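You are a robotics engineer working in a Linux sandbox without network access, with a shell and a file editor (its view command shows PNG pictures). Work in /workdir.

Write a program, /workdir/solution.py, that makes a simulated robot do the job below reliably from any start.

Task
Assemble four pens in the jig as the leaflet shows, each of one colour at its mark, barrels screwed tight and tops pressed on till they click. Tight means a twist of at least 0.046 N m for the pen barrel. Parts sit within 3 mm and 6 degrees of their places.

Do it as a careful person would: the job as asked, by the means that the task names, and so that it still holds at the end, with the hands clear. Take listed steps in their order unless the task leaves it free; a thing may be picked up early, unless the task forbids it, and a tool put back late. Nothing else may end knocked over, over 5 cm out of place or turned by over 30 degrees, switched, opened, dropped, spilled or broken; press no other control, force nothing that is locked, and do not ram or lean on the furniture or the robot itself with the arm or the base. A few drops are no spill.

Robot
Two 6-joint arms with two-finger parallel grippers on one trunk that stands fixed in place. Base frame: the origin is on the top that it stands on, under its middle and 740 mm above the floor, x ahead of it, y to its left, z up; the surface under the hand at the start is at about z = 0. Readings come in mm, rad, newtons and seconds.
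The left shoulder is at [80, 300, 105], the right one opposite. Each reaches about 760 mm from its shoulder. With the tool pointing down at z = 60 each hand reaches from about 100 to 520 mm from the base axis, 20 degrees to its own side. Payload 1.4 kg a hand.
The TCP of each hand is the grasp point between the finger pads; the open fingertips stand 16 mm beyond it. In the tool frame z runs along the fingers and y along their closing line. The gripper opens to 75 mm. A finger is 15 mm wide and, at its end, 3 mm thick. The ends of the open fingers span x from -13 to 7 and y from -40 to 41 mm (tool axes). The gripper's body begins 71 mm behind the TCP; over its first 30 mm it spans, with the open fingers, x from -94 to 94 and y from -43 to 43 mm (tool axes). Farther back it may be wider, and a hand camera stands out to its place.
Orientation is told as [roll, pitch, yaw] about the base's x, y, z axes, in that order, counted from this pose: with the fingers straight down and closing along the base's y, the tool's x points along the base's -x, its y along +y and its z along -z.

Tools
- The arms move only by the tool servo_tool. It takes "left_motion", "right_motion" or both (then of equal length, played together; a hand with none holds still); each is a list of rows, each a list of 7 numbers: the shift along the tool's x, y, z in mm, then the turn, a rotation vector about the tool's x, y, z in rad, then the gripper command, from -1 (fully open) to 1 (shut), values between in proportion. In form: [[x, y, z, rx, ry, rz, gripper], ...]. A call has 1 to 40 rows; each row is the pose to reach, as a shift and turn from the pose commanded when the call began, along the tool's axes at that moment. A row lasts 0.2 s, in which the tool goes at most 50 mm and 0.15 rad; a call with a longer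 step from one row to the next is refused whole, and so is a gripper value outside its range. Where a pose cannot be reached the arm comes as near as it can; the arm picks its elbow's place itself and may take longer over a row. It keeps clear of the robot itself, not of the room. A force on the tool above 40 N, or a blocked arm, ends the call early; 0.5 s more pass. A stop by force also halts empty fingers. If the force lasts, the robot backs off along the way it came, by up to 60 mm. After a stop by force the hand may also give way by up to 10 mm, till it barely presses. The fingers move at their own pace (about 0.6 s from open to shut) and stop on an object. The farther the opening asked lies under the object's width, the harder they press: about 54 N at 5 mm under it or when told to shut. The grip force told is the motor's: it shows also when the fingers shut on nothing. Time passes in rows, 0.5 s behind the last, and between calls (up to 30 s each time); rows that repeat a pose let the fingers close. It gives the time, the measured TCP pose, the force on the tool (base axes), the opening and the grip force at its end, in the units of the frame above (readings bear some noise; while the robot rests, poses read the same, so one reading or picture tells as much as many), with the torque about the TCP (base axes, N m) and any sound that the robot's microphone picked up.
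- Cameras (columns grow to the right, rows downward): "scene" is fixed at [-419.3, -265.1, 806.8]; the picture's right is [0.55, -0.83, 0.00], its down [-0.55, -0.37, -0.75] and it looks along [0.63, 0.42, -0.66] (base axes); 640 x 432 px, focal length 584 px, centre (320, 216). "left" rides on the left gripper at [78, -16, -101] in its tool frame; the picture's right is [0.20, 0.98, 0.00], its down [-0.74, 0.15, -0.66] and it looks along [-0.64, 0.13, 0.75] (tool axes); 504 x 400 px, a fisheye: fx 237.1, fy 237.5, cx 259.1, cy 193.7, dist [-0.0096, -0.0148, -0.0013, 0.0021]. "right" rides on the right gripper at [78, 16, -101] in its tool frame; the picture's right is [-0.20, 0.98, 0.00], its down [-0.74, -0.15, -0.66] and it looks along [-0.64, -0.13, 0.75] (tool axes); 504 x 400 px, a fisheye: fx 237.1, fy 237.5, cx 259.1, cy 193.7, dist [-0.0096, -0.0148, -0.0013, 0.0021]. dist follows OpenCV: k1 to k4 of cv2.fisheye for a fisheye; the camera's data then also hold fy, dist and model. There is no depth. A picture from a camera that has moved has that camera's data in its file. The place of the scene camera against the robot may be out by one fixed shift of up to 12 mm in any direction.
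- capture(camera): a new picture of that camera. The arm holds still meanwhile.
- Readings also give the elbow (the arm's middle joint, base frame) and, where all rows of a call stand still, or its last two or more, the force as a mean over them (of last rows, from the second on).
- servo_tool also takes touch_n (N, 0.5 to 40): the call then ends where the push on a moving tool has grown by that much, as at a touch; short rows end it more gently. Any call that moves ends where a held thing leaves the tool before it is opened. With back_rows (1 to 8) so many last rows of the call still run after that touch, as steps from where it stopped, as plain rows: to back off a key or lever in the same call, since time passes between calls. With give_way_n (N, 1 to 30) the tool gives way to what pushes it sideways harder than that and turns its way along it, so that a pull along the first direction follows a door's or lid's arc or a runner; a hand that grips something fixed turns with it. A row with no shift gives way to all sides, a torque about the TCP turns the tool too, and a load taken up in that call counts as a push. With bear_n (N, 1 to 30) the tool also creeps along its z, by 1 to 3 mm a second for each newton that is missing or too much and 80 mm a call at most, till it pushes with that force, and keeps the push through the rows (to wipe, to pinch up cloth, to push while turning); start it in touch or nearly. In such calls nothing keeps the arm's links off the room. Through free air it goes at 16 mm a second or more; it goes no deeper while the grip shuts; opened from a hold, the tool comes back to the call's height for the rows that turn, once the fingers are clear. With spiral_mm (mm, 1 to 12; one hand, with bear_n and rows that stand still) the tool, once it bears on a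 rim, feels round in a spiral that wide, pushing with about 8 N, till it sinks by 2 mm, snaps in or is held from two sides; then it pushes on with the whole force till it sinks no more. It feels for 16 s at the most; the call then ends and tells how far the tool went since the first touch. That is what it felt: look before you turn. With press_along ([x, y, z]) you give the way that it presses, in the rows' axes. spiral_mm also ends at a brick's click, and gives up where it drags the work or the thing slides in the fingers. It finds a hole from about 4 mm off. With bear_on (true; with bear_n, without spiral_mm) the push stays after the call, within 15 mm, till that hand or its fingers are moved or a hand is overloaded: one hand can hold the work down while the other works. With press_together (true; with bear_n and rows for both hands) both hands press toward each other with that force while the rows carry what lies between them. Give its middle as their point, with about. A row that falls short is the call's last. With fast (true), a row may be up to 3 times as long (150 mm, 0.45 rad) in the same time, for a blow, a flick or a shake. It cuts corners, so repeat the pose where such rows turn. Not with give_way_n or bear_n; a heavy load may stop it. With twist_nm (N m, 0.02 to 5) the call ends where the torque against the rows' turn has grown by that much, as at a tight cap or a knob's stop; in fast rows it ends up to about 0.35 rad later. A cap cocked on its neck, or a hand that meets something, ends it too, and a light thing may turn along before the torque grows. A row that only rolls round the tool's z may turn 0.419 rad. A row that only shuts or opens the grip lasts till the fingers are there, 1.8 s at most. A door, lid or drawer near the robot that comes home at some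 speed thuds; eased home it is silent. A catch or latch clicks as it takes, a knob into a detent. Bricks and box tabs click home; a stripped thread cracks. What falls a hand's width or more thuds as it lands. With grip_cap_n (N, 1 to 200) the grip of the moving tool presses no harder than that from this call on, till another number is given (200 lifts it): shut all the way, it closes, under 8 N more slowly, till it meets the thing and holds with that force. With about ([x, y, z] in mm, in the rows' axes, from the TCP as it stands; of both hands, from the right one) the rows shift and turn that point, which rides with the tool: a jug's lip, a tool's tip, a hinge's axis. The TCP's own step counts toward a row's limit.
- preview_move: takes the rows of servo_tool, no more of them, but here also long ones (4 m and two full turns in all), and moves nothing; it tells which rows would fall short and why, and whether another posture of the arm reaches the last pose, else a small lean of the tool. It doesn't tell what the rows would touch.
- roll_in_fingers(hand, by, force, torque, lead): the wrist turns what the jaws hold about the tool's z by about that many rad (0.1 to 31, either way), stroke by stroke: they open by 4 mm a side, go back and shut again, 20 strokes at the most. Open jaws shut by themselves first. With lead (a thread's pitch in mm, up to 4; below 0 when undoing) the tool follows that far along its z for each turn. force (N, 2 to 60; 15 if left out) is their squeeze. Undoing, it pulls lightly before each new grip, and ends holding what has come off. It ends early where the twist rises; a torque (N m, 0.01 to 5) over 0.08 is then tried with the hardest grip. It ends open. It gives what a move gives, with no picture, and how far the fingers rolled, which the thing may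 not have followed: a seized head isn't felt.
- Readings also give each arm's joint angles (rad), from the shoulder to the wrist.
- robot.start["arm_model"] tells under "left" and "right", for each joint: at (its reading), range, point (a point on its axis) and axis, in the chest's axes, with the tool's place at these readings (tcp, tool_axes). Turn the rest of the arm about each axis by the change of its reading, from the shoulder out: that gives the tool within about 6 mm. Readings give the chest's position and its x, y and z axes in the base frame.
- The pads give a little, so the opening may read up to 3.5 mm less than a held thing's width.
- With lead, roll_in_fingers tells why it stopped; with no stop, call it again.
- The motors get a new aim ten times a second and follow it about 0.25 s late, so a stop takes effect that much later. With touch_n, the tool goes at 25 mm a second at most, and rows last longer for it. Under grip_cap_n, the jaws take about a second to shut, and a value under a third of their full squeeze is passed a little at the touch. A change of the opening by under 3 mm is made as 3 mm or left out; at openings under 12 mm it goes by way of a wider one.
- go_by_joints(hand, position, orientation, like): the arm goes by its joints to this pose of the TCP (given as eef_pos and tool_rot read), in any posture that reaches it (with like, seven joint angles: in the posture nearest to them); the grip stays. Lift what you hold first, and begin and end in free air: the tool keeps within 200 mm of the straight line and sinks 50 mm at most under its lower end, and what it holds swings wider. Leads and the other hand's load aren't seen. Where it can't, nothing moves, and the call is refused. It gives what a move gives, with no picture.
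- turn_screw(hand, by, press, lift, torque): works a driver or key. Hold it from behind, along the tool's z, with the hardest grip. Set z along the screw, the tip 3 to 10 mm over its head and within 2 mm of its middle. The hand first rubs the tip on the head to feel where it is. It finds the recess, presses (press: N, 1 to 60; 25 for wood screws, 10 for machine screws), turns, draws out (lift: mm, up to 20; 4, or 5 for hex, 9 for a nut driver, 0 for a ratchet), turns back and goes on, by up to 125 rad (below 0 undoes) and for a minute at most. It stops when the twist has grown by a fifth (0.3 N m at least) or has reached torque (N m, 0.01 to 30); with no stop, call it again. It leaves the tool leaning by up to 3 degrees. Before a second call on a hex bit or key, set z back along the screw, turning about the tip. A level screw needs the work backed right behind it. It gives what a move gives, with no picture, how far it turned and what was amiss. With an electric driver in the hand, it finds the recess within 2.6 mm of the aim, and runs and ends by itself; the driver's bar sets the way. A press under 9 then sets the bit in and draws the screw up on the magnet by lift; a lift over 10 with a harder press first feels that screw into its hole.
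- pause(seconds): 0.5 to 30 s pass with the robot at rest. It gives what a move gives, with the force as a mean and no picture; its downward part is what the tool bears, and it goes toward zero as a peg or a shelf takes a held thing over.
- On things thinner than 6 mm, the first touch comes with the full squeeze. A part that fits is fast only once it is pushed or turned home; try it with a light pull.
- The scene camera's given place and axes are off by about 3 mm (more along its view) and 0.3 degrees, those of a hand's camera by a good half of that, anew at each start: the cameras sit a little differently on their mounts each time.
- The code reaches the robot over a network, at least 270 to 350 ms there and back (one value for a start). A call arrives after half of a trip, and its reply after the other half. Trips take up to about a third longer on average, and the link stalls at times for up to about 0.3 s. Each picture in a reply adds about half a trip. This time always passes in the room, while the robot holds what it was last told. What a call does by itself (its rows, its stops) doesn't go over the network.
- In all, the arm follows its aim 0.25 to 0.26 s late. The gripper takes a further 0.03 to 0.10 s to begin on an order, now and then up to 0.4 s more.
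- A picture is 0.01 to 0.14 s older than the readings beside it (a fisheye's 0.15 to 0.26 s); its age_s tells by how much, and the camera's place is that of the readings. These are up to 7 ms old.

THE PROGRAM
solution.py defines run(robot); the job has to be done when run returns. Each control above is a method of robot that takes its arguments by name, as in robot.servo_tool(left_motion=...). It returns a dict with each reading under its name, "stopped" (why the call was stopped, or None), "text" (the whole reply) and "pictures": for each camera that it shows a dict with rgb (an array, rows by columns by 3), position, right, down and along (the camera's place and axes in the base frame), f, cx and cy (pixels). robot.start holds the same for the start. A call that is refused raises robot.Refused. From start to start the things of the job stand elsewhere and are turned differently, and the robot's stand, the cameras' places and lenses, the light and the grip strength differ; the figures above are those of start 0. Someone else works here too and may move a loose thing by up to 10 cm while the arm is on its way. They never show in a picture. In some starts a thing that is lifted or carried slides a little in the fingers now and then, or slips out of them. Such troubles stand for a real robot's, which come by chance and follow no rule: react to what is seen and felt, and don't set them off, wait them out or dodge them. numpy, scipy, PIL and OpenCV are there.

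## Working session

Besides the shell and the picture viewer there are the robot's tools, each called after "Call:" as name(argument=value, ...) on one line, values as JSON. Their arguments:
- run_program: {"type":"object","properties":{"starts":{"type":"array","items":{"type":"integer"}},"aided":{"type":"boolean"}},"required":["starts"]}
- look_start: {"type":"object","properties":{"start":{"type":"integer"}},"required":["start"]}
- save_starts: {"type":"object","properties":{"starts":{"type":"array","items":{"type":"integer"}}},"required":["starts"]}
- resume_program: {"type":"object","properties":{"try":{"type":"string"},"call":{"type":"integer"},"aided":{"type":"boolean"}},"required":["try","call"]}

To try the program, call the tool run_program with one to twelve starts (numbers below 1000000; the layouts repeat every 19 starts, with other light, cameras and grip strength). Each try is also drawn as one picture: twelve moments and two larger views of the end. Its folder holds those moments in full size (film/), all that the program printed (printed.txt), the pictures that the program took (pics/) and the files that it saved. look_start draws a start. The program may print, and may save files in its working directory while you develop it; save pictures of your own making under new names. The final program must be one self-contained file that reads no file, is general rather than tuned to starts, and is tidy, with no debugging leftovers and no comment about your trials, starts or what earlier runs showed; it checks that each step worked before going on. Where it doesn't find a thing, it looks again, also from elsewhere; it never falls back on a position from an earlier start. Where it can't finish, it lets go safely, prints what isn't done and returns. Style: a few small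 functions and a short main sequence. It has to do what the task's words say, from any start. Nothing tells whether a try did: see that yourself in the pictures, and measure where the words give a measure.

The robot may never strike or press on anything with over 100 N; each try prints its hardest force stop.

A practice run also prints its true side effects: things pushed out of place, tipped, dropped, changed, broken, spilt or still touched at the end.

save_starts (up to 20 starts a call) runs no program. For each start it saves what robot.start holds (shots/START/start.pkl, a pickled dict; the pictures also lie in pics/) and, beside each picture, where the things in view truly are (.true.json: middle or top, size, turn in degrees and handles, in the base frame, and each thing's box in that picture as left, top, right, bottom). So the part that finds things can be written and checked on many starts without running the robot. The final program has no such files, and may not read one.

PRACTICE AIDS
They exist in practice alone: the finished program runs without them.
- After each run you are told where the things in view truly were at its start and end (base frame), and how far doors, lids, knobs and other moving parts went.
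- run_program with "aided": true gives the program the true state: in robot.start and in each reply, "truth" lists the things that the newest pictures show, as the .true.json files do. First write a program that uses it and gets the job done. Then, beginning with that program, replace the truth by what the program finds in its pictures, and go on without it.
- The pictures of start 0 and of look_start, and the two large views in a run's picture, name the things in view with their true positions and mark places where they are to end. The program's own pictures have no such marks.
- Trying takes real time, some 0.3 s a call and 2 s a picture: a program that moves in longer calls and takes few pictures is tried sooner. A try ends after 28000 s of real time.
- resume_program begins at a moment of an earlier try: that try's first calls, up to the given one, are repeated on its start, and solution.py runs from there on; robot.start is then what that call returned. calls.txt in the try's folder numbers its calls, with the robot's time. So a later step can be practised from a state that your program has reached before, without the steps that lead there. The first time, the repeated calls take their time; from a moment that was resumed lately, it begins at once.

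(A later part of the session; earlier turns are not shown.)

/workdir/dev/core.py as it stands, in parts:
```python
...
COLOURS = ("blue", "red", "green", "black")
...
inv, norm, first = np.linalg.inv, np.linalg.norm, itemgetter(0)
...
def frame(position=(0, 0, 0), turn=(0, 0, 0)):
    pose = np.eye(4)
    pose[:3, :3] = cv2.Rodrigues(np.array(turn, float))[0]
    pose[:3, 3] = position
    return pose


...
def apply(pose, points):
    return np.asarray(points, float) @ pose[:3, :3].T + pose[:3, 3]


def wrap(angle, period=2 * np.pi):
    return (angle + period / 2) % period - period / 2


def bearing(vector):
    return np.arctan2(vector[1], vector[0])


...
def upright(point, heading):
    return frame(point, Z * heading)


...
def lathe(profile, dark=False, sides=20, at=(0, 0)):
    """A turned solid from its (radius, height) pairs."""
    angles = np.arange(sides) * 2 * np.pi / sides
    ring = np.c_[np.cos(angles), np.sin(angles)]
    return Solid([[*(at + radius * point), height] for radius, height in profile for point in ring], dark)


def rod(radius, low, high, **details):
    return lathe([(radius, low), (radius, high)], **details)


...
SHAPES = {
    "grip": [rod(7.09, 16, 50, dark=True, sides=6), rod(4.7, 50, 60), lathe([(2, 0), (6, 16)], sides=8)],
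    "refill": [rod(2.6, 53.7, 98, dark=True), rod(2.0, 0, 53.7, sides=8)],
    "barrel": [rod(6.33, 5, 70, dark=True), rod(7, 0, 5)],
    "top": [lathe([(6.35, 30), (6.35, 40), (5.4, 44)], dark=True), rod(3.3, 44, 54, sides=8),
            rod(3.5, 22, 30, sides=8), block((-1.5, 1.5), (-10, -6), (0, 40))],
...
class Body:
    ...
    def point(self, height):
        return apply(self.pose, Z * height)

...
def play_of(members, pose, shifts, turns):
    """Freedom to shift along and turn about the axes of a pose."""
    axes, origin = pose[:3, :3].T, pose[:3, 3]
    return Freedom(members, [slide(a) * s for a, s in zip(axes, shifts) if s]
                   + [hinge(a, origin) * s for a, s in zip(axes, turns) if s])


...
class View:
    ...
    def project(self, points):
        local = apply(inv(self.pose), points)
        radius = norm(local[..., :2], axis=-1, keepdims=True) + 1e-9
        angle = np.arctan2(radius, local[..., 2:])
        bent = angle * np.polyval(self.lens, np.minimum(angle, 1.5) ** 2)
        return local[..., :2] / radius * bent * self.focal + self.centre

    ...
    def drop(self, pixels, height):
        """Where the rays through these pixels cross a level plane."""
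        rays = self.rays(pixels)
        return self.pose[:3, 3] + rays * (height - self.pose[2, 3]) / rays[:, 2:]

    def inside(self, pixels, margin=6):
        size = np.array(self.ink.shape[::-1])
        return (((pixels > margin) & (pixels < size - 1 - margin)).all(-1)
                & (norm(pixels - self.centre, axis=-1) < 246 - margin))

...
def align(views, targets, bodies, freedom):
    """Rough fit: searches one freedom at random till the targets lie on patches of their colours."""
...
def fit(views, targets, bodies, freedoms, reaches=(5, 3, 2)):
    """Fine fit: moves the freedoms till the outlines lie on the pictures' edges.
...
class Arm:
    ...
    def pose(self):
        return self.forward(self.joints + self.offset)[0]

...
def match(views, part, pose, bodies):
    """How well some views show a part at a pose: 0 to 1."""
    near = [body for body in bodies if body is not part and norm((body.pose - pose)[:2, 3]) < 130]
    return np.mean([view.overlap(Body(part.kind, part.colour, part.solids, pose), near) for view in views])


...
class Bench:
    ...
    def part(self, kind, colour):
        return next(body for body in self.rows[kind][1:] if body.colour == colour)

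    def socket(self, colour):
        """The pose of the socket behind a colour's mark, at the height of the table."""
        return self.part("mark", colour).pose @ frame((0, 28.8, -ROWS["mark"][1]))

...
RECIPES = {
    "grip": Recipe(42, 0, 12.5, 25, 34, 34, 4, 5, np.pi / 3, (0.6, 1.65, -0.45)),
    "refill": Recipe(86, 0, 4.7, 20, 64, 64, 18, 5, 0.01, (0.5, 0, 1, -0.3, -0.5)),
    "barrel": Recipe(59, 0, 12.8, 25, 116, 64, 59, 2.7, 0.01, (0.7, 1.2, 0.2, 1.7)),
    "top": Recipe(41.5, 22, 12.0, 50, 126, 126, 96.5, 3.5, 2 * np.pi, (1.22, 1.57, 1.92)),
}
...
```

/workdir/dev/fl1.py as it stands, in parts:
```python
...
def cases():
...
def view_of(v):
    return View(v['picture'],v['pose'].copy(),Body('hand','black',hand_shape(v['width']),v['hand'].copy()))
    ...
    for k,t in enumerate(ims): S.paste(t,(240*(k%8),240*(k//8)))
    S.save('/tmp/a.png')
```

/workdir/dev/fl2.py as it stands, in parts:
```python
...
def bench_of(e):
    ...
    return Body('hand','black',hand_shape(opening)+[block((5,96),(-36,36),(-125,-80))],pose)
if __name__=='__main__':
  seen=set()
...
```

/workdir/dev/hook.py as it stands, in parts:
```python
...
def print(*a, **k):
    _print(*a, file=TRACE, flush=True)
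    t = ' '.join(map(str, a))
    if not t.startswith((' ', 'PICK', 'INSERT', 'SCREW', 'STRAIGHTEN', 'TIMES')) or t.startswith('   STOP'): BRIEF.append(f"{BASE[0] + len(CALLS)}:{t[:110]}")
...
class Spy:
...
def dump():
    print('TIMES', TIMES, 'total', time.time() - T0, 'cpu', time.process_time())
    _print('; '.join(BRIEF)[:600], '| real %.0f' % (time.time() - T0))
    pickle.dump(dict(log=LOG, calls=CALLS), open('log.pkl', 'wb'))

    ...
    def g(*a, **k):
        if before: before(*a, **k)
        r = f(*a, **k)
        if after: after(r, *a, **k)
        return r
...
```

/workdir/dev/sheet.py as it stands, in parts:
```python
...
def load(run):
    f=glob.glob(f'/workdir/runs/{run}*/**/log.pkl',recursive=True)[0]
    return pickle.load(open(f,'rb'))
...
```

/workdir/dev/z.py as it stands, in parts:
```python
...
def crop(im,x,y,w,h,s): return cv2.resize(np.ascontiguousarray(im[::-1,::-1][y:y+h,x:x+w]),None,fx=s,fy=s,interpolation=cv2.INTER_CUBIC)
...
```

```bash
cd /workdir/dev; cat > fl6.py <<'E'
from fl2 import *
import time
def middle_of(part): return part.solids[0].points[:, 2].mean()
def on_side(part, middle, direction):
    return frame(middle, Z * direction) @ frame(turn=Y * np.pi / 2) @ frame(-Z * middle_of(part))
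def stray_poses(view, part, bodies):
    mask = (view.labels == COLOURS.index(part.colour)).astype(np.uint8)
    for body in bodies:
        for solid in body.solids:
            if solid.dark and body.colour == part.colour:
                outline = cv2.convexHull(view.project(apply(body.pose, solid.points)).round().astype(np.int32))
                cv2.fillConvexPoly(mask, outline, 0)
    _, patches, stats, _ = cv2.connectedComponentsWithStats(cv2.morphologyEx(mask, cv2.MORPH_OPEN, np.ones((3, 3))))
    for k in np.flatnonzero((stats[:, 4] > 40) & (stats[:, 4] < 2000)):
        pixels = np.argwhere(patches == k)[:, ::-1]
        yield upright(view.drop(pixels, middle_of(part)).mean(0) * (1, 1, 0), 0)
        for floor in 0, 30:
            points = view.drop(pixels, floor + RECIPES[part.kind].width / 2)
            yield on_side(part, points.mean(0), bearing(np.linalg.eigh(np.cov(points.T))[1][:, -1]))
def glint(views, part, pose):
    total = 0
    for view in views:
        grey = view.picture["rgb"].mean(2).astype(np.float32)
        busy = abs(cv2.GaussianBlur(grey,(0,0),0.7) - cv2.GaussianBlur(grey, (0, 0), 2.0)) / (cv2.GaussianBlur(grey, (0, 0), 5)+10)
        mask = np.zeros(grey.shape, np.uint8)
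        for solid in part.solids[::-1]:
            cv2.fillConvexPoly(mask, cv2.convexHull((16*view.project(apply(pose, solid.points))).round().astype(np.int32)), int(not solid.dark), shift=4)
        total += busy[mask > 0].mean() if mask.any() else 0
    return total
if __name__=='__main__':
  tiles=[]; OUT=[]
  for s,colour,kind,E,T in cases():
    if kind=='top': continue
    b=bench_of(E[0]); part=b.part(kind,colour); t0=time.time()
    views=[view_of(e['views'][0]) for e in E]
    others=[x for x in b.bodies if x is not part and x.pose[2,3]>-100]
    cands=[]
    for v in views:
        P=[p for p in stray_poses(v,part,others) if norm(p[:2,3]-E[0]['spot'][:2])<300]
        P=sorted(((match([v],part,p,others),p) for p in P),key=first)[-4:]
        cands+=[p for m,p in P if m>0.2]
    res=[]
    for p in cands:
        part.pose=p; lying=p[2,2]<0.5
        f=play_of([part],p@frame(Z*middle_of(part)),(2.5,3,3) if lying else (3,3,1.5),(0.06,0.05,0) if lying else (0.02,0.02,0))
        align(views,[part],others+[part],f); fit(views,[part],others+[part],[f])
        res.append((sorted(match([v],part,part.pose,others) for v in views)[::-1],part.pose))
    if not res: print(s,colour,kind,'NONE'); continue
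    res.sort(key=lambda r:-sum(r[0][:2])); sc,pose=res[0]
    good=[v for v in views if match([v],part,pose,others)>0.4]
    flip=pose@frame(2*middle_of(part)*Z,X*np.pi); g=[glint(good,part,p) for p in (pose,flip)]
    OUT.append((s,colour,kind,pose))
    if g[1]>g[0] and pose[2,2]<0.5: pose=flip
    L={'grip':60,'refill':98,'barrel':70}[kind]
    shift=b.socket('blue')[:3,3]-np.round((b.socket('blue')[:3,3]-(230,104,0))/50)*50-(230,104,0)
    c=apply(pose,Z*L/2)-shift*(1,1,0)
    wrong=[r[0][1] for r in res if norm(apply(r[1],Z*middle_of(part))-apply(pose,Z*middle_of(part)))>10 or abs(r[1][:3,2]@pose[:3,2])<0.9]
    print(s,colour,kind,np.round(np.array(sc)*100),'wrong %.2f'%max(wrong,default=0),'err',c-T['centre'],'tilt %.0f/%d'%(np.degrees(np.arccos(pose[2,2])),T['tilt']),'yaw %.1f'%np.degrees(wrap(bearing(pose[:,2])-np.radians(T['yaw']),np.pi)),'glint %.2f'%(max(g)/(min(g)+1e-9)),len(cands),'%.1fs'%(time.time()-t0),flush=True)
    v=max(views,key=lambda v:match([v],part,pose,others)); p=v.project(apply(pose,Z*L/2)[None])[0]
    im=Image.fromarray(v.picture['rgb']).crop((int(p[0])-60,int(p[1])-60,int(p[0])+60,int(p[1])+60)).resize((300,300),Image.BICUBIC); D=ImageDraw.Draw(im)
    q=(v.project(apply(pose,[Z*-8,Z*(L+5)]))-p.astype(int)+60.5)*2.5
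    D.ellipse([*(q[0]-4),*(q[0]+4)],outline=(255,255,0)); D.point(tuple(q[1]),fill=(0,255,255)); D.text((3,3),f"{s} {colour} {kind} {max(g)/(min(g)+1e-9):.2f}",fill=(255,255,0)); tiles.append(im)
  S=Image.new('RGB',(300*6,300*((len(tiles)+5)//6)))
  for k,t in enumerate(tiles): S.paste(t,(300*(k%6),300*(k//6)))
  S.save('/tmp/a.png'); pickle.dump(OUT,open('fl6.pkl','wb'))
E
time python3 fl6.py
```

```text
start0 blue grip [92. 88. 88. 86.] wrong 0.84 err [-0.37 -0.89  1.09] tilt 93/90 yaw -6.2 glint 1.06 12 2.2s
start0 red refill [92. 90. 83. 81.] wrong 0.27 err [ 2.   -0.21 -0.2 ] tilt 90/90 yaw 88.9 glint 5.01 10 2.2s
start0 black barrel [93. 90. 90. 75.] wrong 0.59 err [-3.45  0.91  0.34] tilt 1/0 yaw 49.3 glint 1.34 16 4.4s
start1 red grip [92. 91. 89.  0.] wrong 0.82 err [-4.36  1.12 -0.79] tilt 93/90 yaw 89.9 glint 1.07 9 1.6s
start1 black refill [84. 79. 72. 47.] wrong 0.42 err [ 0.8  -0.16  1.48] tilt 92/90 yaw -89.8 glint 3.45 14 3.6s
start1 blue barrel [91. 91. 91. 89.] wrong 0.78 err [-0.09 -0.86  0.24] tilt 0/0 yaw 58.2 glint 2.43 12 2.5s
start10 blue grip [90. 89. 85. 84.] wrong 0.40 err [2.21 1.01 0.38] tilt 88/90 yaw 10.1 glint 1.07 12 2.5s
start10 black refill [42. 35. 21.  0.] wrong 0.29 err [  77.62 -249.16   -3.94] tilt 88/84 yaw -33.4 glint 1.92 14 3.1s
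start10 green barrel [96. 96. 95. 90.] wrong 0.22 err [ 0.71 -0.13  0.25] tilt 91/90 yaw 89.5 glint 2.33 14 2.9s
start12 blue grip [89. 88. 87. 85.] wrong 0.64 err [-0.2  -0.69  1.11] tilt 91/90 yaw 90.0 glint 1.06 12 2.7s
start12 black refill [49. 46. 36.  0.] wrong 0.38 err [ 163.52 -120.77   41.11] tilt 3/86 yaw 11.3 glint 2.65 15 3.6s
start12 green barrel [95. 86. 84. 82.] wrong 0.18 err [-3.76 -1.04  1.99] tilt 91/90 yaw 89.0 glint 2.45 9 2.0s
start13 red grip [79. 78.  0.  0.] wrong 0.67 err [-3.16 -1.42 -0.73] tilt 91/90 yaw 89.0 glint 1.07 9 1.4s
start13 blue refill [93. 92. 91. 88.] wrong 0.60 err [0.42 0.06 0.97] tilt 89/90 yaw 89.7 glint 14.43 12 2.8s
start13 black barrel [90. 89. 81. 52.] wrong 0.50 err [0.77 0.08 0.05] tilt 0/0 yaw 60.3 glint 1.80 16 4.1s
start15 black grip [80. 73. 54. 46.] wrong 0.55 err [1.16 1.43 1.85] tilt 93/90 yaw -88.9 glint 1.05 15 3.3s
start15 red refill [55. 42. 18. 14.] wrong 0.00 err [ 84.88 -87.24  49.67] tilt 2/90 yaw -34.8 glint 2.29 1 0.4s
start15 blue barrel [90. 86. 84. 83.] wrong 0.85 err [1.48 4.03 2.72] tilt 91/90 yaw -88.1 glint 2.11 9 1.6s
start2 blue grip [65. 57. 55. 54.] wrong 0.45 err [ 1.39 -1.72 -3.72] tilt 2/15 yaw -8.7 glint 1.17 8 1.7s
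start2 green refill [85. 84. 84. 81.] wrong 0.21 err [ 1.61  0.59 -0.28] tilt 90/90 yaw 89.8 glint 13.66 10 2.7s
start2 black barrel [95. 92. 92. 82.] wrong 0.68 err [-1.31  0.39  0.27] tilt 0/0 yaw 89.2 glint 1.52 16 5.0s
start3 red grip [92. 87.  0.  0.] wrong 0.61 err [-1.43  3.07 -0.74] tilt 90/90 yaw 89.1 glint 1.10 5 0.9s
start3 black refill [70. 45.  0.  0.] wrong 0.35 err [-2.42  0.7  -0.88] tilt 89/90 yaw -87.5 glint 2.28 15 3.6s
start3 green barrel [97. 96. 96. 94.] wrong 0.32 err [ 5.51  1.91 -0.45] tilt 89/90 yaw -88.0 glint 2.89 12 2.9s
start4 red grip [84. 81. 80. 75.] wrong 0.79 err [-0.34 -0.45  1.66] tilt 93/90 yaw -86.6 glint 1.15 12 2.6s
start4 black refill [73. 62. 49. 46.] wrong 0.47 err [1.72 1.11 0.53] tilt 91/90 yaw -88.8 glint 1.01 14 3.8s
start4 blue barrel [95. 95. 93. 89.] wrong 0.67 err [0.37 5.07 0.33] tilt 90/90 yaw -88.5 glint 1.13 12 2.6s
start6 red grip [84. 83. 82. 81.] wrong 0.66 err [-3.62 -4.39  2.62] tilt 90/90 yaw 87.1 glint 1.08 12 2.4s
start6 black refill [74. 64. 59. 48.] wrong 0.53 err [-17.95  53.31   3.16] tilt 89/90 yaw 88.0 glint 1.42 16 4.0s
start6 green barrel [81. 79. 74. 57.] wrong 0.31 err [-12.88  -4.98   1.01] tilt 93/90 yaw 86.2 glint 2.35 13 2.8s
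start7 green grip [92. 88. 86. 84.] wrong 0.50 err [-5.38  2.03 -0.57] tilt 97/82 yaw -87.8 glint 1.00 12 2.4s
start7 red refill [92. 88. 79. 75.] wrong 0.00 err [ 0.94 -0.67 -0.41] tilt 90/90 yaw 90.0 glint 2.76 9 2.1s
start7 blue barrel [91. 88. 83. 78.] wrong 0.81 err [ 4.82 -0.09 -1.38] tilt 99/94 yaw -89.2 glint 2.66 12 2.4s
start8 green grip [74. 71. 71. 59.] wrong 0.55 err [-1.17 -0.36 -7.3 ] tilt 0/180 yaw 7.4 glint 1.03 12 2.5s
start8 black refill [81. 66. 56. 15.] wrong 0.47 err [-45.79 -26.73   4.76] tilt 96/85 yaw -88.6 glint 1.63 16 3.7s
start8 blue barrel [96. 95. 86. 86.] wrong 0.33 err [-1.91 -1.15  0.01] tilt 91/90 yaw 89.0 glint 3.42 13 2.8s
real	1m41.796s
user	2m51.477s
sys	0m1.420s
```

View /tmp/a.png

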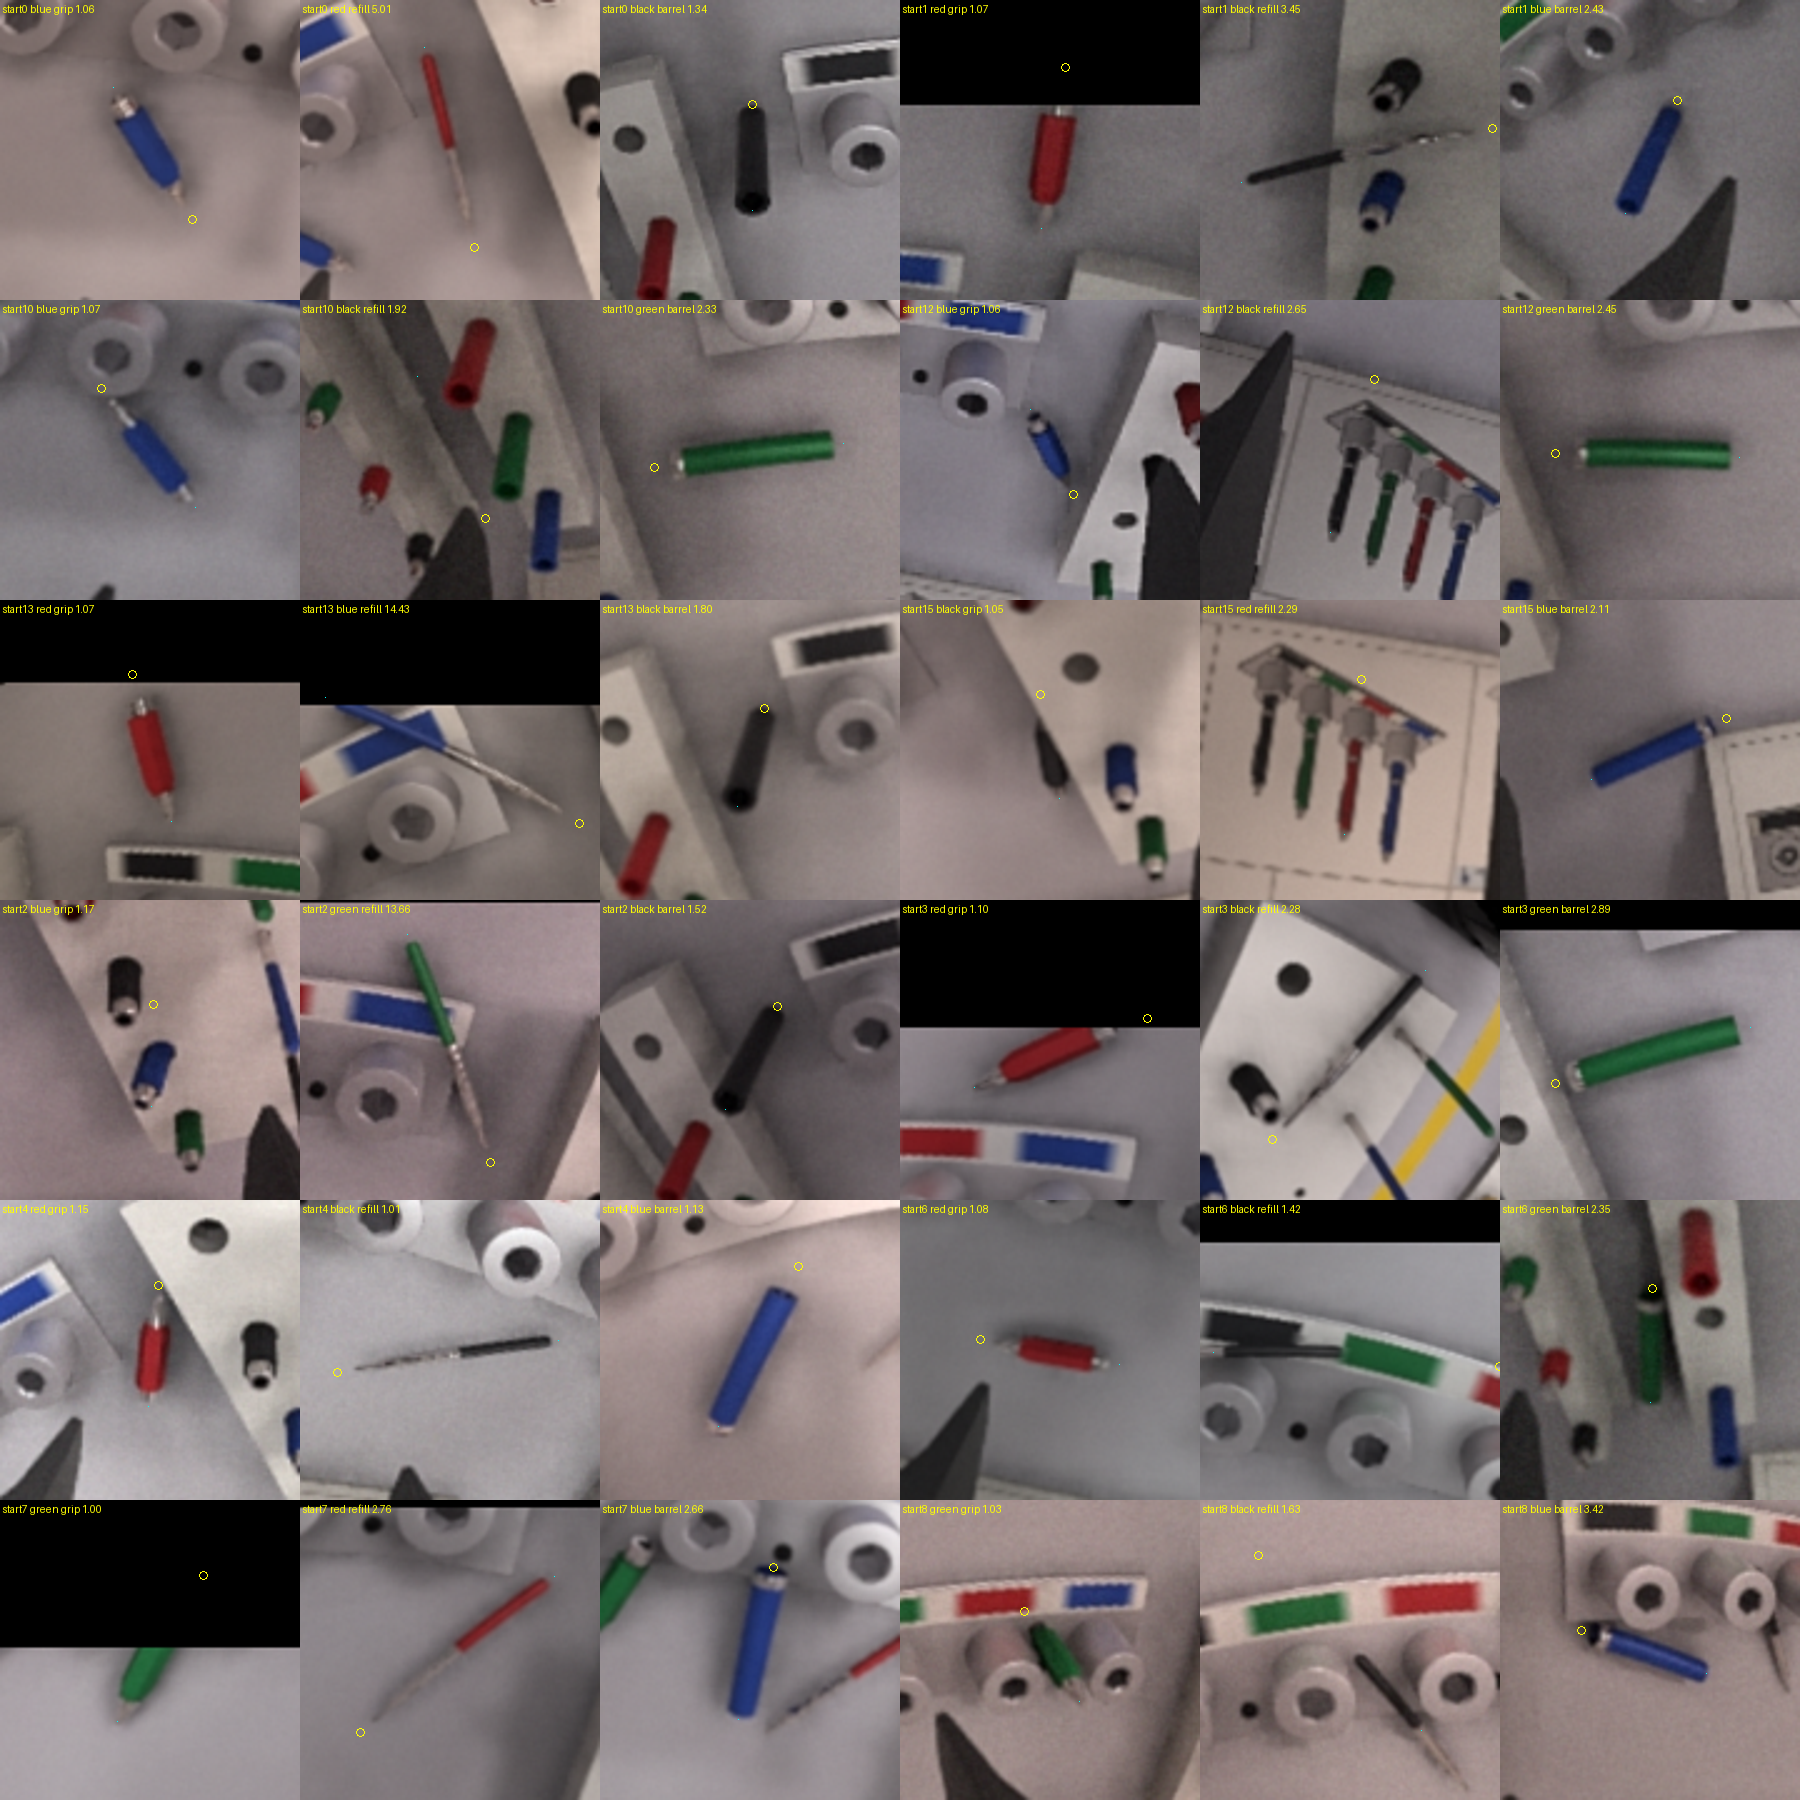

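```bash
cd /workdir/dev; cat > fl7.py <<'E'
from fl6 import *
OUT={(s,c,k):p for s,c,k,p in pickle.load(open('fl6.pkl','rb'))}
DATA=[]
for s,colour,kind,E,T in cases():
    if kind=='top' or not 60<T['tilt']<120: continue
    pose=OUT[s,colour,kind]
    if norm(apply(pose,Z*35)[:2]-T['centre'][:2])>75 or pose[2,2]>0.5: continue
    b=bench_of(E[0]); part=b.part(kind,colour); others=[x for x in b.bodies if x is not part and x.pose[2,3]>-100]
    views=[view_of(e['views'][0]) for e in E]
    DATA.append((s,colour,kind,pose,[(e['views'][0],match([v],part,pose,others)) for v,e in zip(views,E)]))
pickle.dump(DATA,open('fl7.pkl','wb'))
rows=[]
for s,colour,kind,pose,V in DATA:
    if kind=='refill': continue
    part=Body(kind,colour,SHAPES[kind],pose); m=middle_of(part); row=[]
    for e,sc in V:
        v=view_of(e); a=pose[:3,2]; side=np.cross(a,part.point(m)-v.pose[:3,3]); side/=norm(side)
        P=part.point(m)+np.arange(-48,48,0.25)[None,:,None]*a+np.arange(-13,13,0.25)[:,None,None]*side
        px=v.project(P).astype(np.float32)
        im=cv2.remap(v.picture['rgb'],px[...,0],px[...,1],cv2.INTER_CUBIC)
        cv2.putText(im,f'{s} {sc:.2f} {np.degrees(np.arcsin(a@(part.point(m)-v.pose[:3,3])/norm(part.point(m)-v.pose[:3,3]))):.0f}',(2,12),0,0.4,(255,255,0)); row.append(im)
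    rows.append(np.hstack(row))
Image.fromarray(np.vstack(rows)).save('/tmp/a.png')
E
python3 fl7.py
```

```text
(no output)
```

View /tmp/a.png

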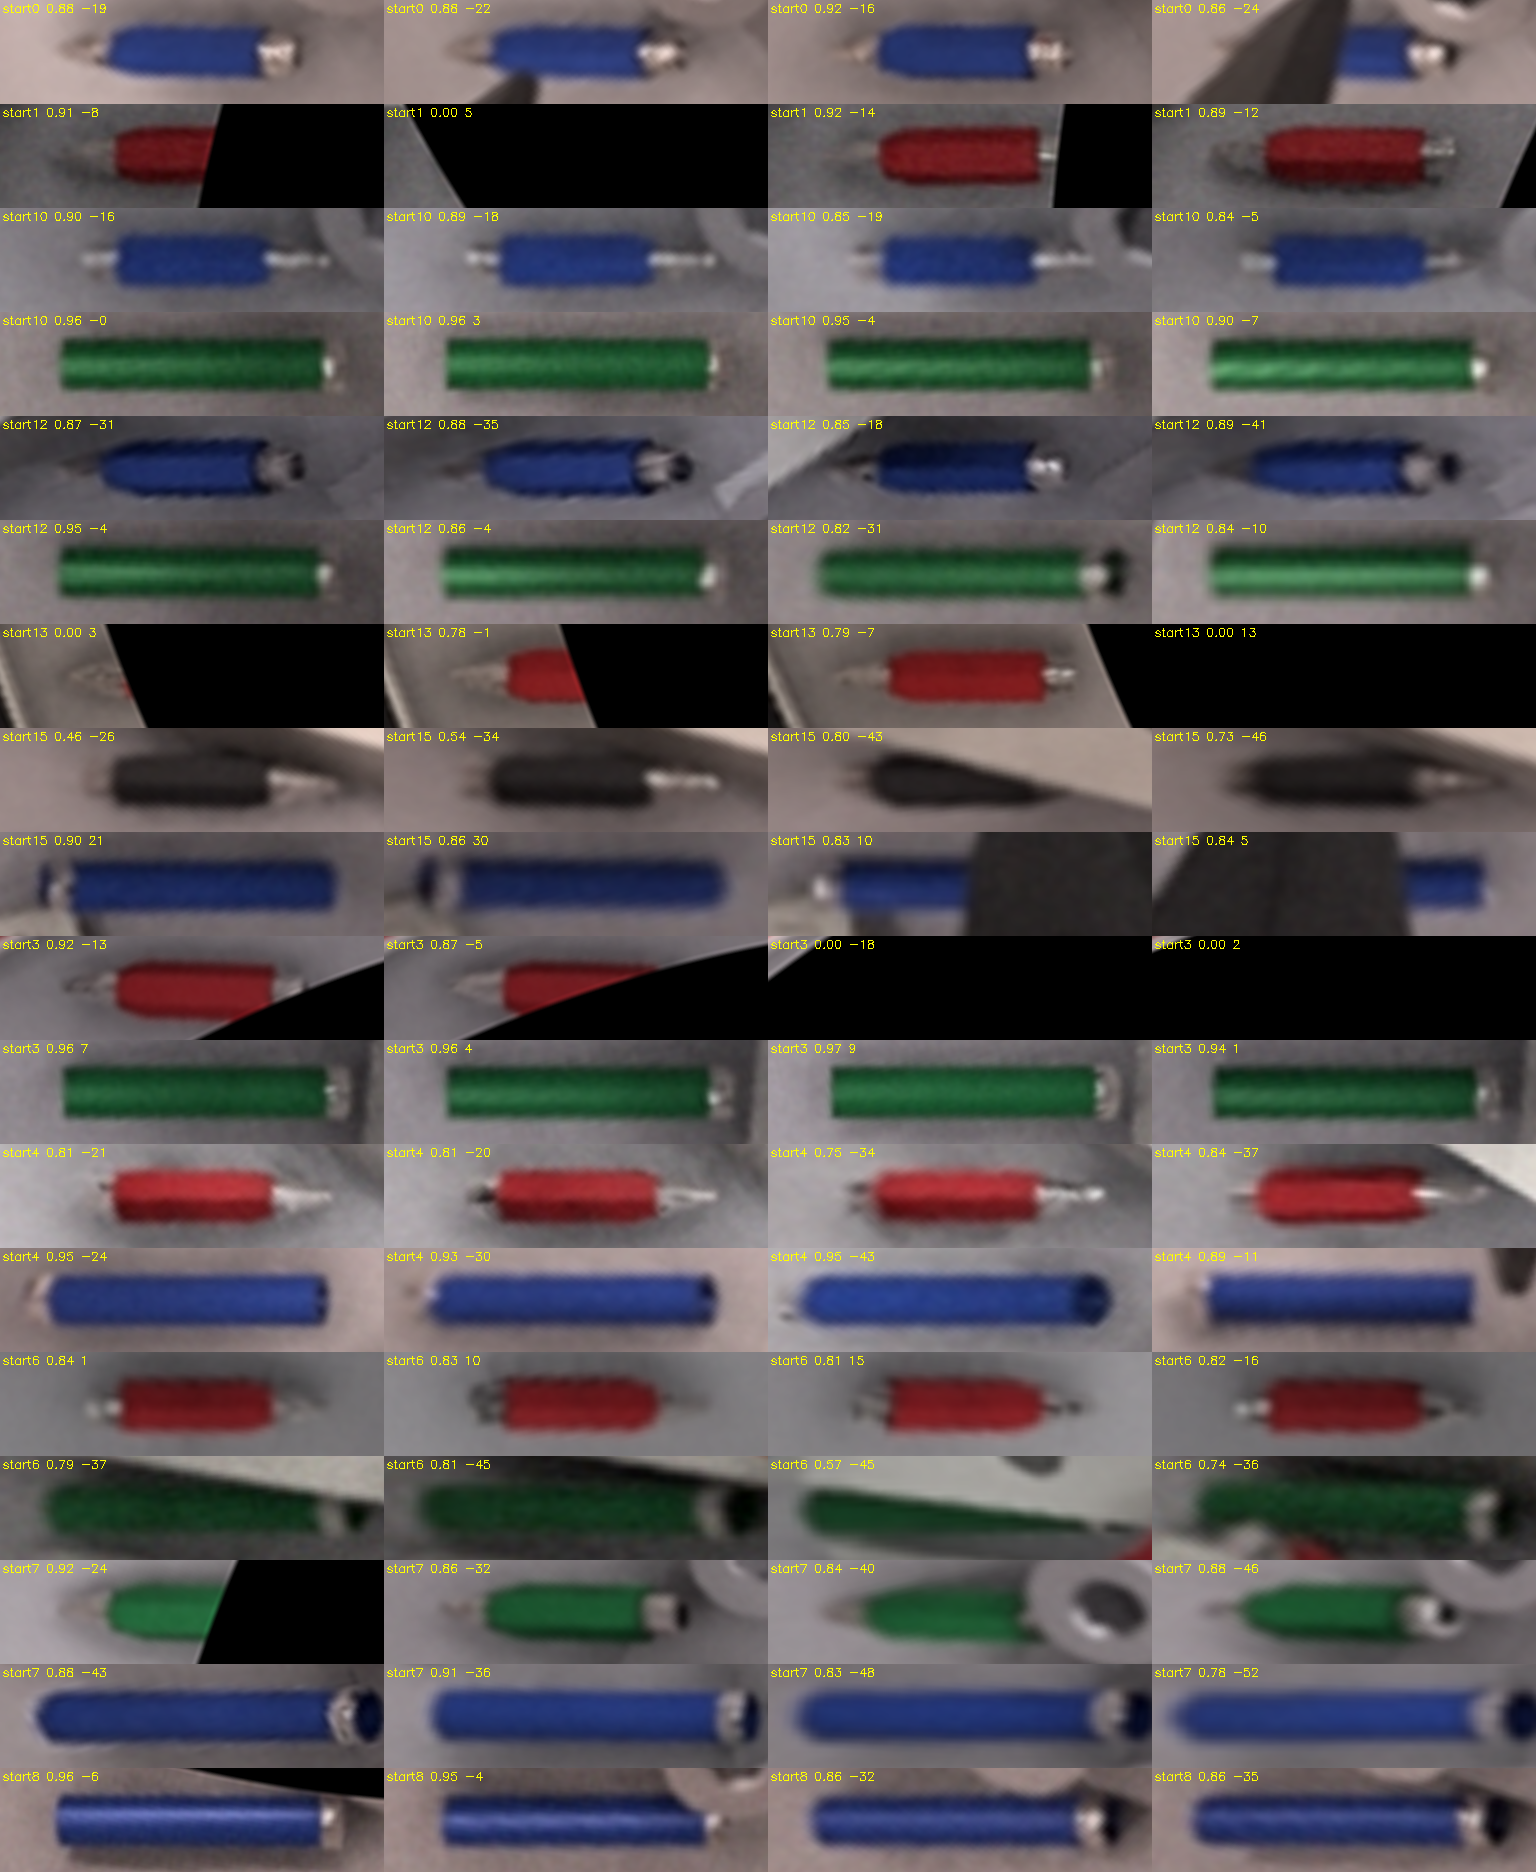

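```bash
cd /workdir/dev; cat > fl8.py <<'E'
from fl6 import *
DATA=pickle.load(open('fl7.pkl','rb'))
TELL={'grip':(16,19),'refill':(15,50),'barrel':(1,4)}
def nose_shows(view,part,pose):
    side=np.cross(pose[:3,2],part.point(middle_of(part))-view.pose[:3,3]); side/=norm(side)
    hw={'grip':6,'refill':3.5,'barrel':5}[part.kind]
    points=apply(pose,np.outer(np.linspace(*TELL[part.kind],12),Z))[:,None]+np.linspace(-hw,hw,13)[:,None]*side
    px=view.project(points)
    if not view.inside(px).all(): return np.nan
    return np.median(map_coordinates(view.ink,px.T[::-1],order=1).std(0))
for s,colour,kind,pose,V in DATA:
    part=Body(kind,colour,SHAPES[kind],pose); m=middle_of(part); out=''
    for e,sc in V:
        v=view_of(e); d=part.point(m)-v.pose[:3,3]; ang=np.degrees(np.arcsin(pose[:3,2]@d/norm(d)))
        a,b=[nose_shows(v,part,p) for p in (pose,pose@frame(2*m*Z,X*np.pi))]
        out+=f' | {ang:4.0f}° {sc:.2f} {a:5.1f} {b:5.1f} {"L" if a>b else "R" if b>a else "-"}'
    print(s.ljust(8),colour.ljust(5),kind.ljust(6),out)
E
python3 fl8.py | sort -k3,3
```

```text
start1   red   grip    |   -8° 0.91   6.1   nan - |    5° 0.00   nan   nan - |  -14° 0.92   8.3   nan - |  -12° 0.89   9.8   5.9 L
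start13  red   grip    |    3° 0.00   nan   nan - |   -1° 0.78  11.7   nan - |   -7° 0.79  14.1   7.7 L |   13° 0.00   nan   nan -
start3   red   grip    |  -13° 0.92   9.3   nan - |   -5° 0.87   nan   nan - |  -18° 0.00   nan   nan - |    2° 0.00   nan   nan -
start4   red   grip    |  -21° 0.81  17.2  17.3 R |  -20° 0.81  14.4  13.3 L |  -34° 0.75  21.7  15.6 L |  -37° 0.84   4.4  10.9 R
start6   red   grip    |    1° 0.84  10.0  12.4 R |   10° 0.83  11.5  14.3 R |   15° 0.81   9.5  17.3 R |  -16° 0.82   8.5  12.7 R
start0   red   refill  |  -10° 0.90   5.0   nan - |  -14° 0.83   9.4   1.7 L |  -23° 0.92   4.8   1.2 L |  -30° 0.81   5.4   1.2 L
start7   red   refill  |  -11° 0.92   5.2   1.1 L |  -29° 0.88   3.8   0.9 L |   -9° 0.79  11.4   2.5 L |  -23° 0.75   6.6   1.7 L
start15  blue  barrel  |   21° 0.90  13.9   6.1 L |   30° 0.86   9.0   9.9 R |   10° 0.83  21.6   0.8 L |    5° 0.84   0.6  11.5 R
start4   blue  barrel  |  -24° 0.95  13.1   3.6 L |  -30° 0.93  20.0   9.9 L |  -43° 0.95  12.7  11.8 L |  -11° 0.89  17.0   2.8 L
start7   blue  barrel  |  -43° 0.88  12.7  13.8 R |  -36° 0.91  12.0   7.7 L |  -48° 0.83  10.3  11.0 R |  -52° 0.78  10.6   8.4 L
start8   blue  barrel  |   -6° 0.96   2.6   nan - |   -4° 0.95   4.7  19.1 R |  -32° 0.86   7.3  22.7 R |  -35° 0.86   7.1  10.8 R
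start0   blue  grip    |  -19° 0.88  26.0   8.9 L |  -22° 0.88  11.4  17.5 R |  -16° 0.92  15.1   5.3 L |  -24° 0.86   7.4  12.8 R
start10  blue  grip    |  -16° 0.90  10.0   7.7 L |  -18° 0.89   9.6   7.1 L |  -19° 0.85  16.8   9.4 L |   -5° 0.84   9.8  12.3 R
start12  blue  grip    |  -31° 0.87   9.8   7.9 L |  -35° 0.88   7.2  14.4 R |  -18° 0.85  15.1  10.7 L |  -41° 0.89  14.8  19.6 R
start13  blue  refill  |  -13° 0.92  15.7   nan - |    4° 0.93  16.2   nan - |  -14° 0.88  13.6   0.6 L |  -26° 0.91   8.0   0.6 L
start10  green barrel  |   -0° 0.96   3.4  18.7 R |    3° 0.96   4.4  14.2 R |   -4° 0.95   5.9  13.6 R |   -7° 0.90   5.9  22.7 R
start12  green barrel  |   -4° 0.95   3.7   8.7 R |   -4° 0.86   6.3  17.8 R |  -31° 0.82   7.0  23.9 R |  -10° 0.84   6.7  26.2 R
start3   green barrel  |    7° 0.96   5.4  10.6 R |    4° 0.96   7.0  18.9 R |    9° 0.97   2.7  10.9 R |    1° 0.94   4.3  15.1 R
start6   green barrel  |  -37° 0.79   6.9  19.7 R |  -45° 0.81   7.8  10.1 R |  -45° 0.57  18.4  21.7 R |  -36° 0.74   7.9  15.2 R
start15  black grip    |  -26° 0.46  11.6   6.3 L |  -34° 0.54   8.9   7.3 L |  -43° 0.80   8.8  48.3 R |  -46° 0.73  10.6   5.6 L
start7   green grip    |  -24° 0.92  15.4   nan - |  -32° 0.86  10.4   8.2 L |  -40° 0.84  17.2   9.8 L |  -46° 0.88  13.6  11.8 L
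start1   black refill  |  -13° 0.47   1.0  14.5 R |  -22° 0.72   1.0  10.4 R |  -27° 0.84   1.3   8.3 R |  -19° 0.79   2.9  12.0 R
start2   green refill  |   -6° 0.84  18.3   nan - |  -13° 0.85  14.7   nan - |    4° 0.81  15.2   0.9 L |  -23° 0.84   9.1   1.0 L
start3   black refill  |   14° 0.45  16.4   nan - |   13° 0.00   nan   nan - |   17° 0.00   nan   nan - |    1° 0.70  14.6   nan -
start4   black refill  |    7° 0.73  15.9   2.0 L |    1° 0.62  14.3   4.8 L |   20° 0.46   1.5   1.9 R |   -2° 0.49   9.3   5.3 L
start6   black refill  |    6° 0.64  11.8  13.8 R |   -7° 0.74  11.2  17.6 R |   20° 0.48   9.4  12.5 R |  -14° 0.59   6.1  14.1 R
start8   black refill  |  -32° 0.81  12.1   4.8 L |  -32° 0.66   5.4   6.6 R |  -43° 0.15  11.4   4.3 L |  -44° 0.56   7.8   8.1 R
```

```bash
cd /workdir/dev; cat > fl9.py <<'E'
from fl6 import *
DATA=pickle.load(open('fl7.pkl','rb'))
for prof in ([(5.2,12.5),(7.09,20),(7.09,50)],[(5.0,13),(7.09,22),(7.09,50)]):
  S=[lathe(prof,dark=True,sides=6),rod(4.7,50,60),lathe([(2,0),(4.7,12.5)],sides=8)]
  print(prof)
  for s,colour,kind,pose,V in DATA:
    if kind!='grip': continue
    out=''
    for e,sc in V+[(None,0)]:
        vs=[view_of(e)] if e else [view_of(e) for e,sc in V if sc>0.6]; v=vs[0]; r=[]
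        if e and sc<0.6: out+=' |'+' '*27; continue
        for p in (pose@frame(1.7*Z,Z*np.pi/6),pose@frame(64.3*Z,X*np.pi)@frame(turn=Z*np.pi/6)):
            part=Body(kind,colour,S,p); f=play_of([part],p@frame(31*Z),(1,1.5,1.5),(0.03,0.02,0))
            sup=fit(vs,[part],[part],[f],(3,2))[part]; r.append((sup,match(vs,part,part.pose,[])))
        d=part.point(31)-v.pose[:3,3]; ang=np.degrees(np.arcsin(pose[:3,2]@d/norm(d)))
        out+=f' | {ang:4.0f}° {r[0][0]-r[1][0]:6.1f} {100*(r[0][1]-r[1][1]):6.1f}  {"L" if r[0][0]>r[1][0] else "R"}{"L" if r[0][1]>r[1][1] else "R"}   '
    print(s.ljust(8),colour.ljust(5),'R' if s in('start10','start4','start15','start6') else 'L',out)
E
python3 fl9.py
```

```text
[(5.2, 12.5), (7.09, 20), (7.09, 50)]
start0   blue  L  |  -18°    2.2    3.1  LL    |  -22°    3.5    2.5  LL    |  -16°   16.7    4.0  LL    |  -24°    5.3    5.9  LL    |  -18°   29.4    2.9  LL   
start1   red   L  |   -7°    0.3    5.2  LL    |                            |  -14°    6.4    2.3  LL    |  -12°    2.8    4.1  LL    |   -7°    7.6    4.1  LL   
start10  blue  R  |  -15°   -6.2   -5.4  RR    |  -17°  -11.1   -4.0  RR    |  -18°   -7.2   -0.3  RR    |   -5°  -11.3   -3.1  RR    |  -15°  -48.8   -1.6  RR   
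start12  blue  L  |  -31°   10.1    5.0  LL    |  -35°    9.2    2.7  LL    |  -18°   -1.4    2.2  RL    |  -40°    8.8    1.9  LL    |  -31°   23.5    3.1  LL   
start13  red   L  |                            |   -1°    4.2    7.9  LL    |   -7°   11.5   -0.0  LR    |                            |   -1°   15.5    3.1  LL   
start15  black R  |                            |                            |  -43°   -2.4   -3.7  RR    |  -46°    5.5   -2.8  LR    |  -43°    0.7   -2.0  LR   
start3   red   L  |  -13°    5.2    3.8  LL    |   -4°    1.0    2.8  LL    |                            |                            |  -13°    5.6    7.0  LL   
start4   red   R  |  -20°   -6.7   -4.1  RR    |  -20°   -9.8   -7.7  RR    |  -33°   -1.7   -4.6  RR    |  -37°   -3.0   -5.0  RR    |  -20°  -23.2   -5.2  RR   
start6   red   R  |    1°   -7.3   -1.8  RR    |   10°  -10.6    0.3  RL    |   15°  -11.4   -2.5  RR    |  -16°   -6.8   -7.6  RR    |    1°  -43.6   -1.8  RR   
start7   green L  |  -23°    0.5    3.5  LL    |  -31°    8.7    2.5  LL    |  -40°    4.3    3.3  LL    |  -46°    5.5    5.1  LL    |  -23°   17.6    3.2  LL   
[(5.0, 13), (7.09, 22), (7.09, 50)]
start0   blue  L  |  -18°    3.9    4.3  LL    |  -22°    6.6    2.5  LL    |  -16°   19.5    5.4  LL    |  -24°    7.2    4.8  LL    |  -18°   39.9    3.8  LL   
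start1   red   L  |   -7°   -3.2    2.6  RL    |                            |  -14°    6.4    3.0  LL    |  -12°   -1.6    1.4  RL    |   -7°    1.5    3.6  LL   
start10  blue  R  |  -15°   -8.2   -3.2  RR    |  -17°  -10.4   -3.6  RR    |  -18°   -5.4    0.2  RL    |   -5°  -13.4   -1.6  RR    |  -15°  -45.1   -1.7  RR   
start12  blue  L  |  -31°    9.4    5.5  LL    |  -35°    9.8    2.3  LL    |  -18°    0.4    2.1  LL    |  -40°    8.5    4.6  LL    |  -31°   27.4    3.5  LL   
start13  red   L  |                            |   -1°    1.0    0.6  LL    |   -7°    8.2    1.9  LL    |                            |   -1°    9.9    0.9  LL   
start15  black R  |                            |                            |  -43°   -3.9   -3.6  RR    |  -46°    8.3   -1.9  LR    |  -43°   -0.5   -3.2  RR   
start3   red   L  |  -13°    1.9    2.7  LL    |   -4°    0.4    4.3  LL    |                            |                            |  -13°    0.7    7.6  LL   
start4   red   R  |  -20°   -3.9   -3.9  RR    |  -20°   -7.5   -7.1  RR    |  -33°   -0.2   -6.2  RR    |  -37°   -2.4   -5.1  RR    |  -20°  -15.9   -6.0  RR   
start6   red   R  |    1°   -7.1   -3.2  RR    |   10°  -10.3   -0.1  RR    |   16°  -13.6   -3.6  RR    |  -16°   -7.3   -7.1  RR    |    1°  -44.8   -3.6  RR   
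start7   green L  |  -23°   -2.3    1.3  RL    |  -31°    9.0    3.7  LL    |  -40°    4.2    3.2  LL    |  -46°    5.9    4.4  LL    |  -23°   14.8    3.4  LL   
```

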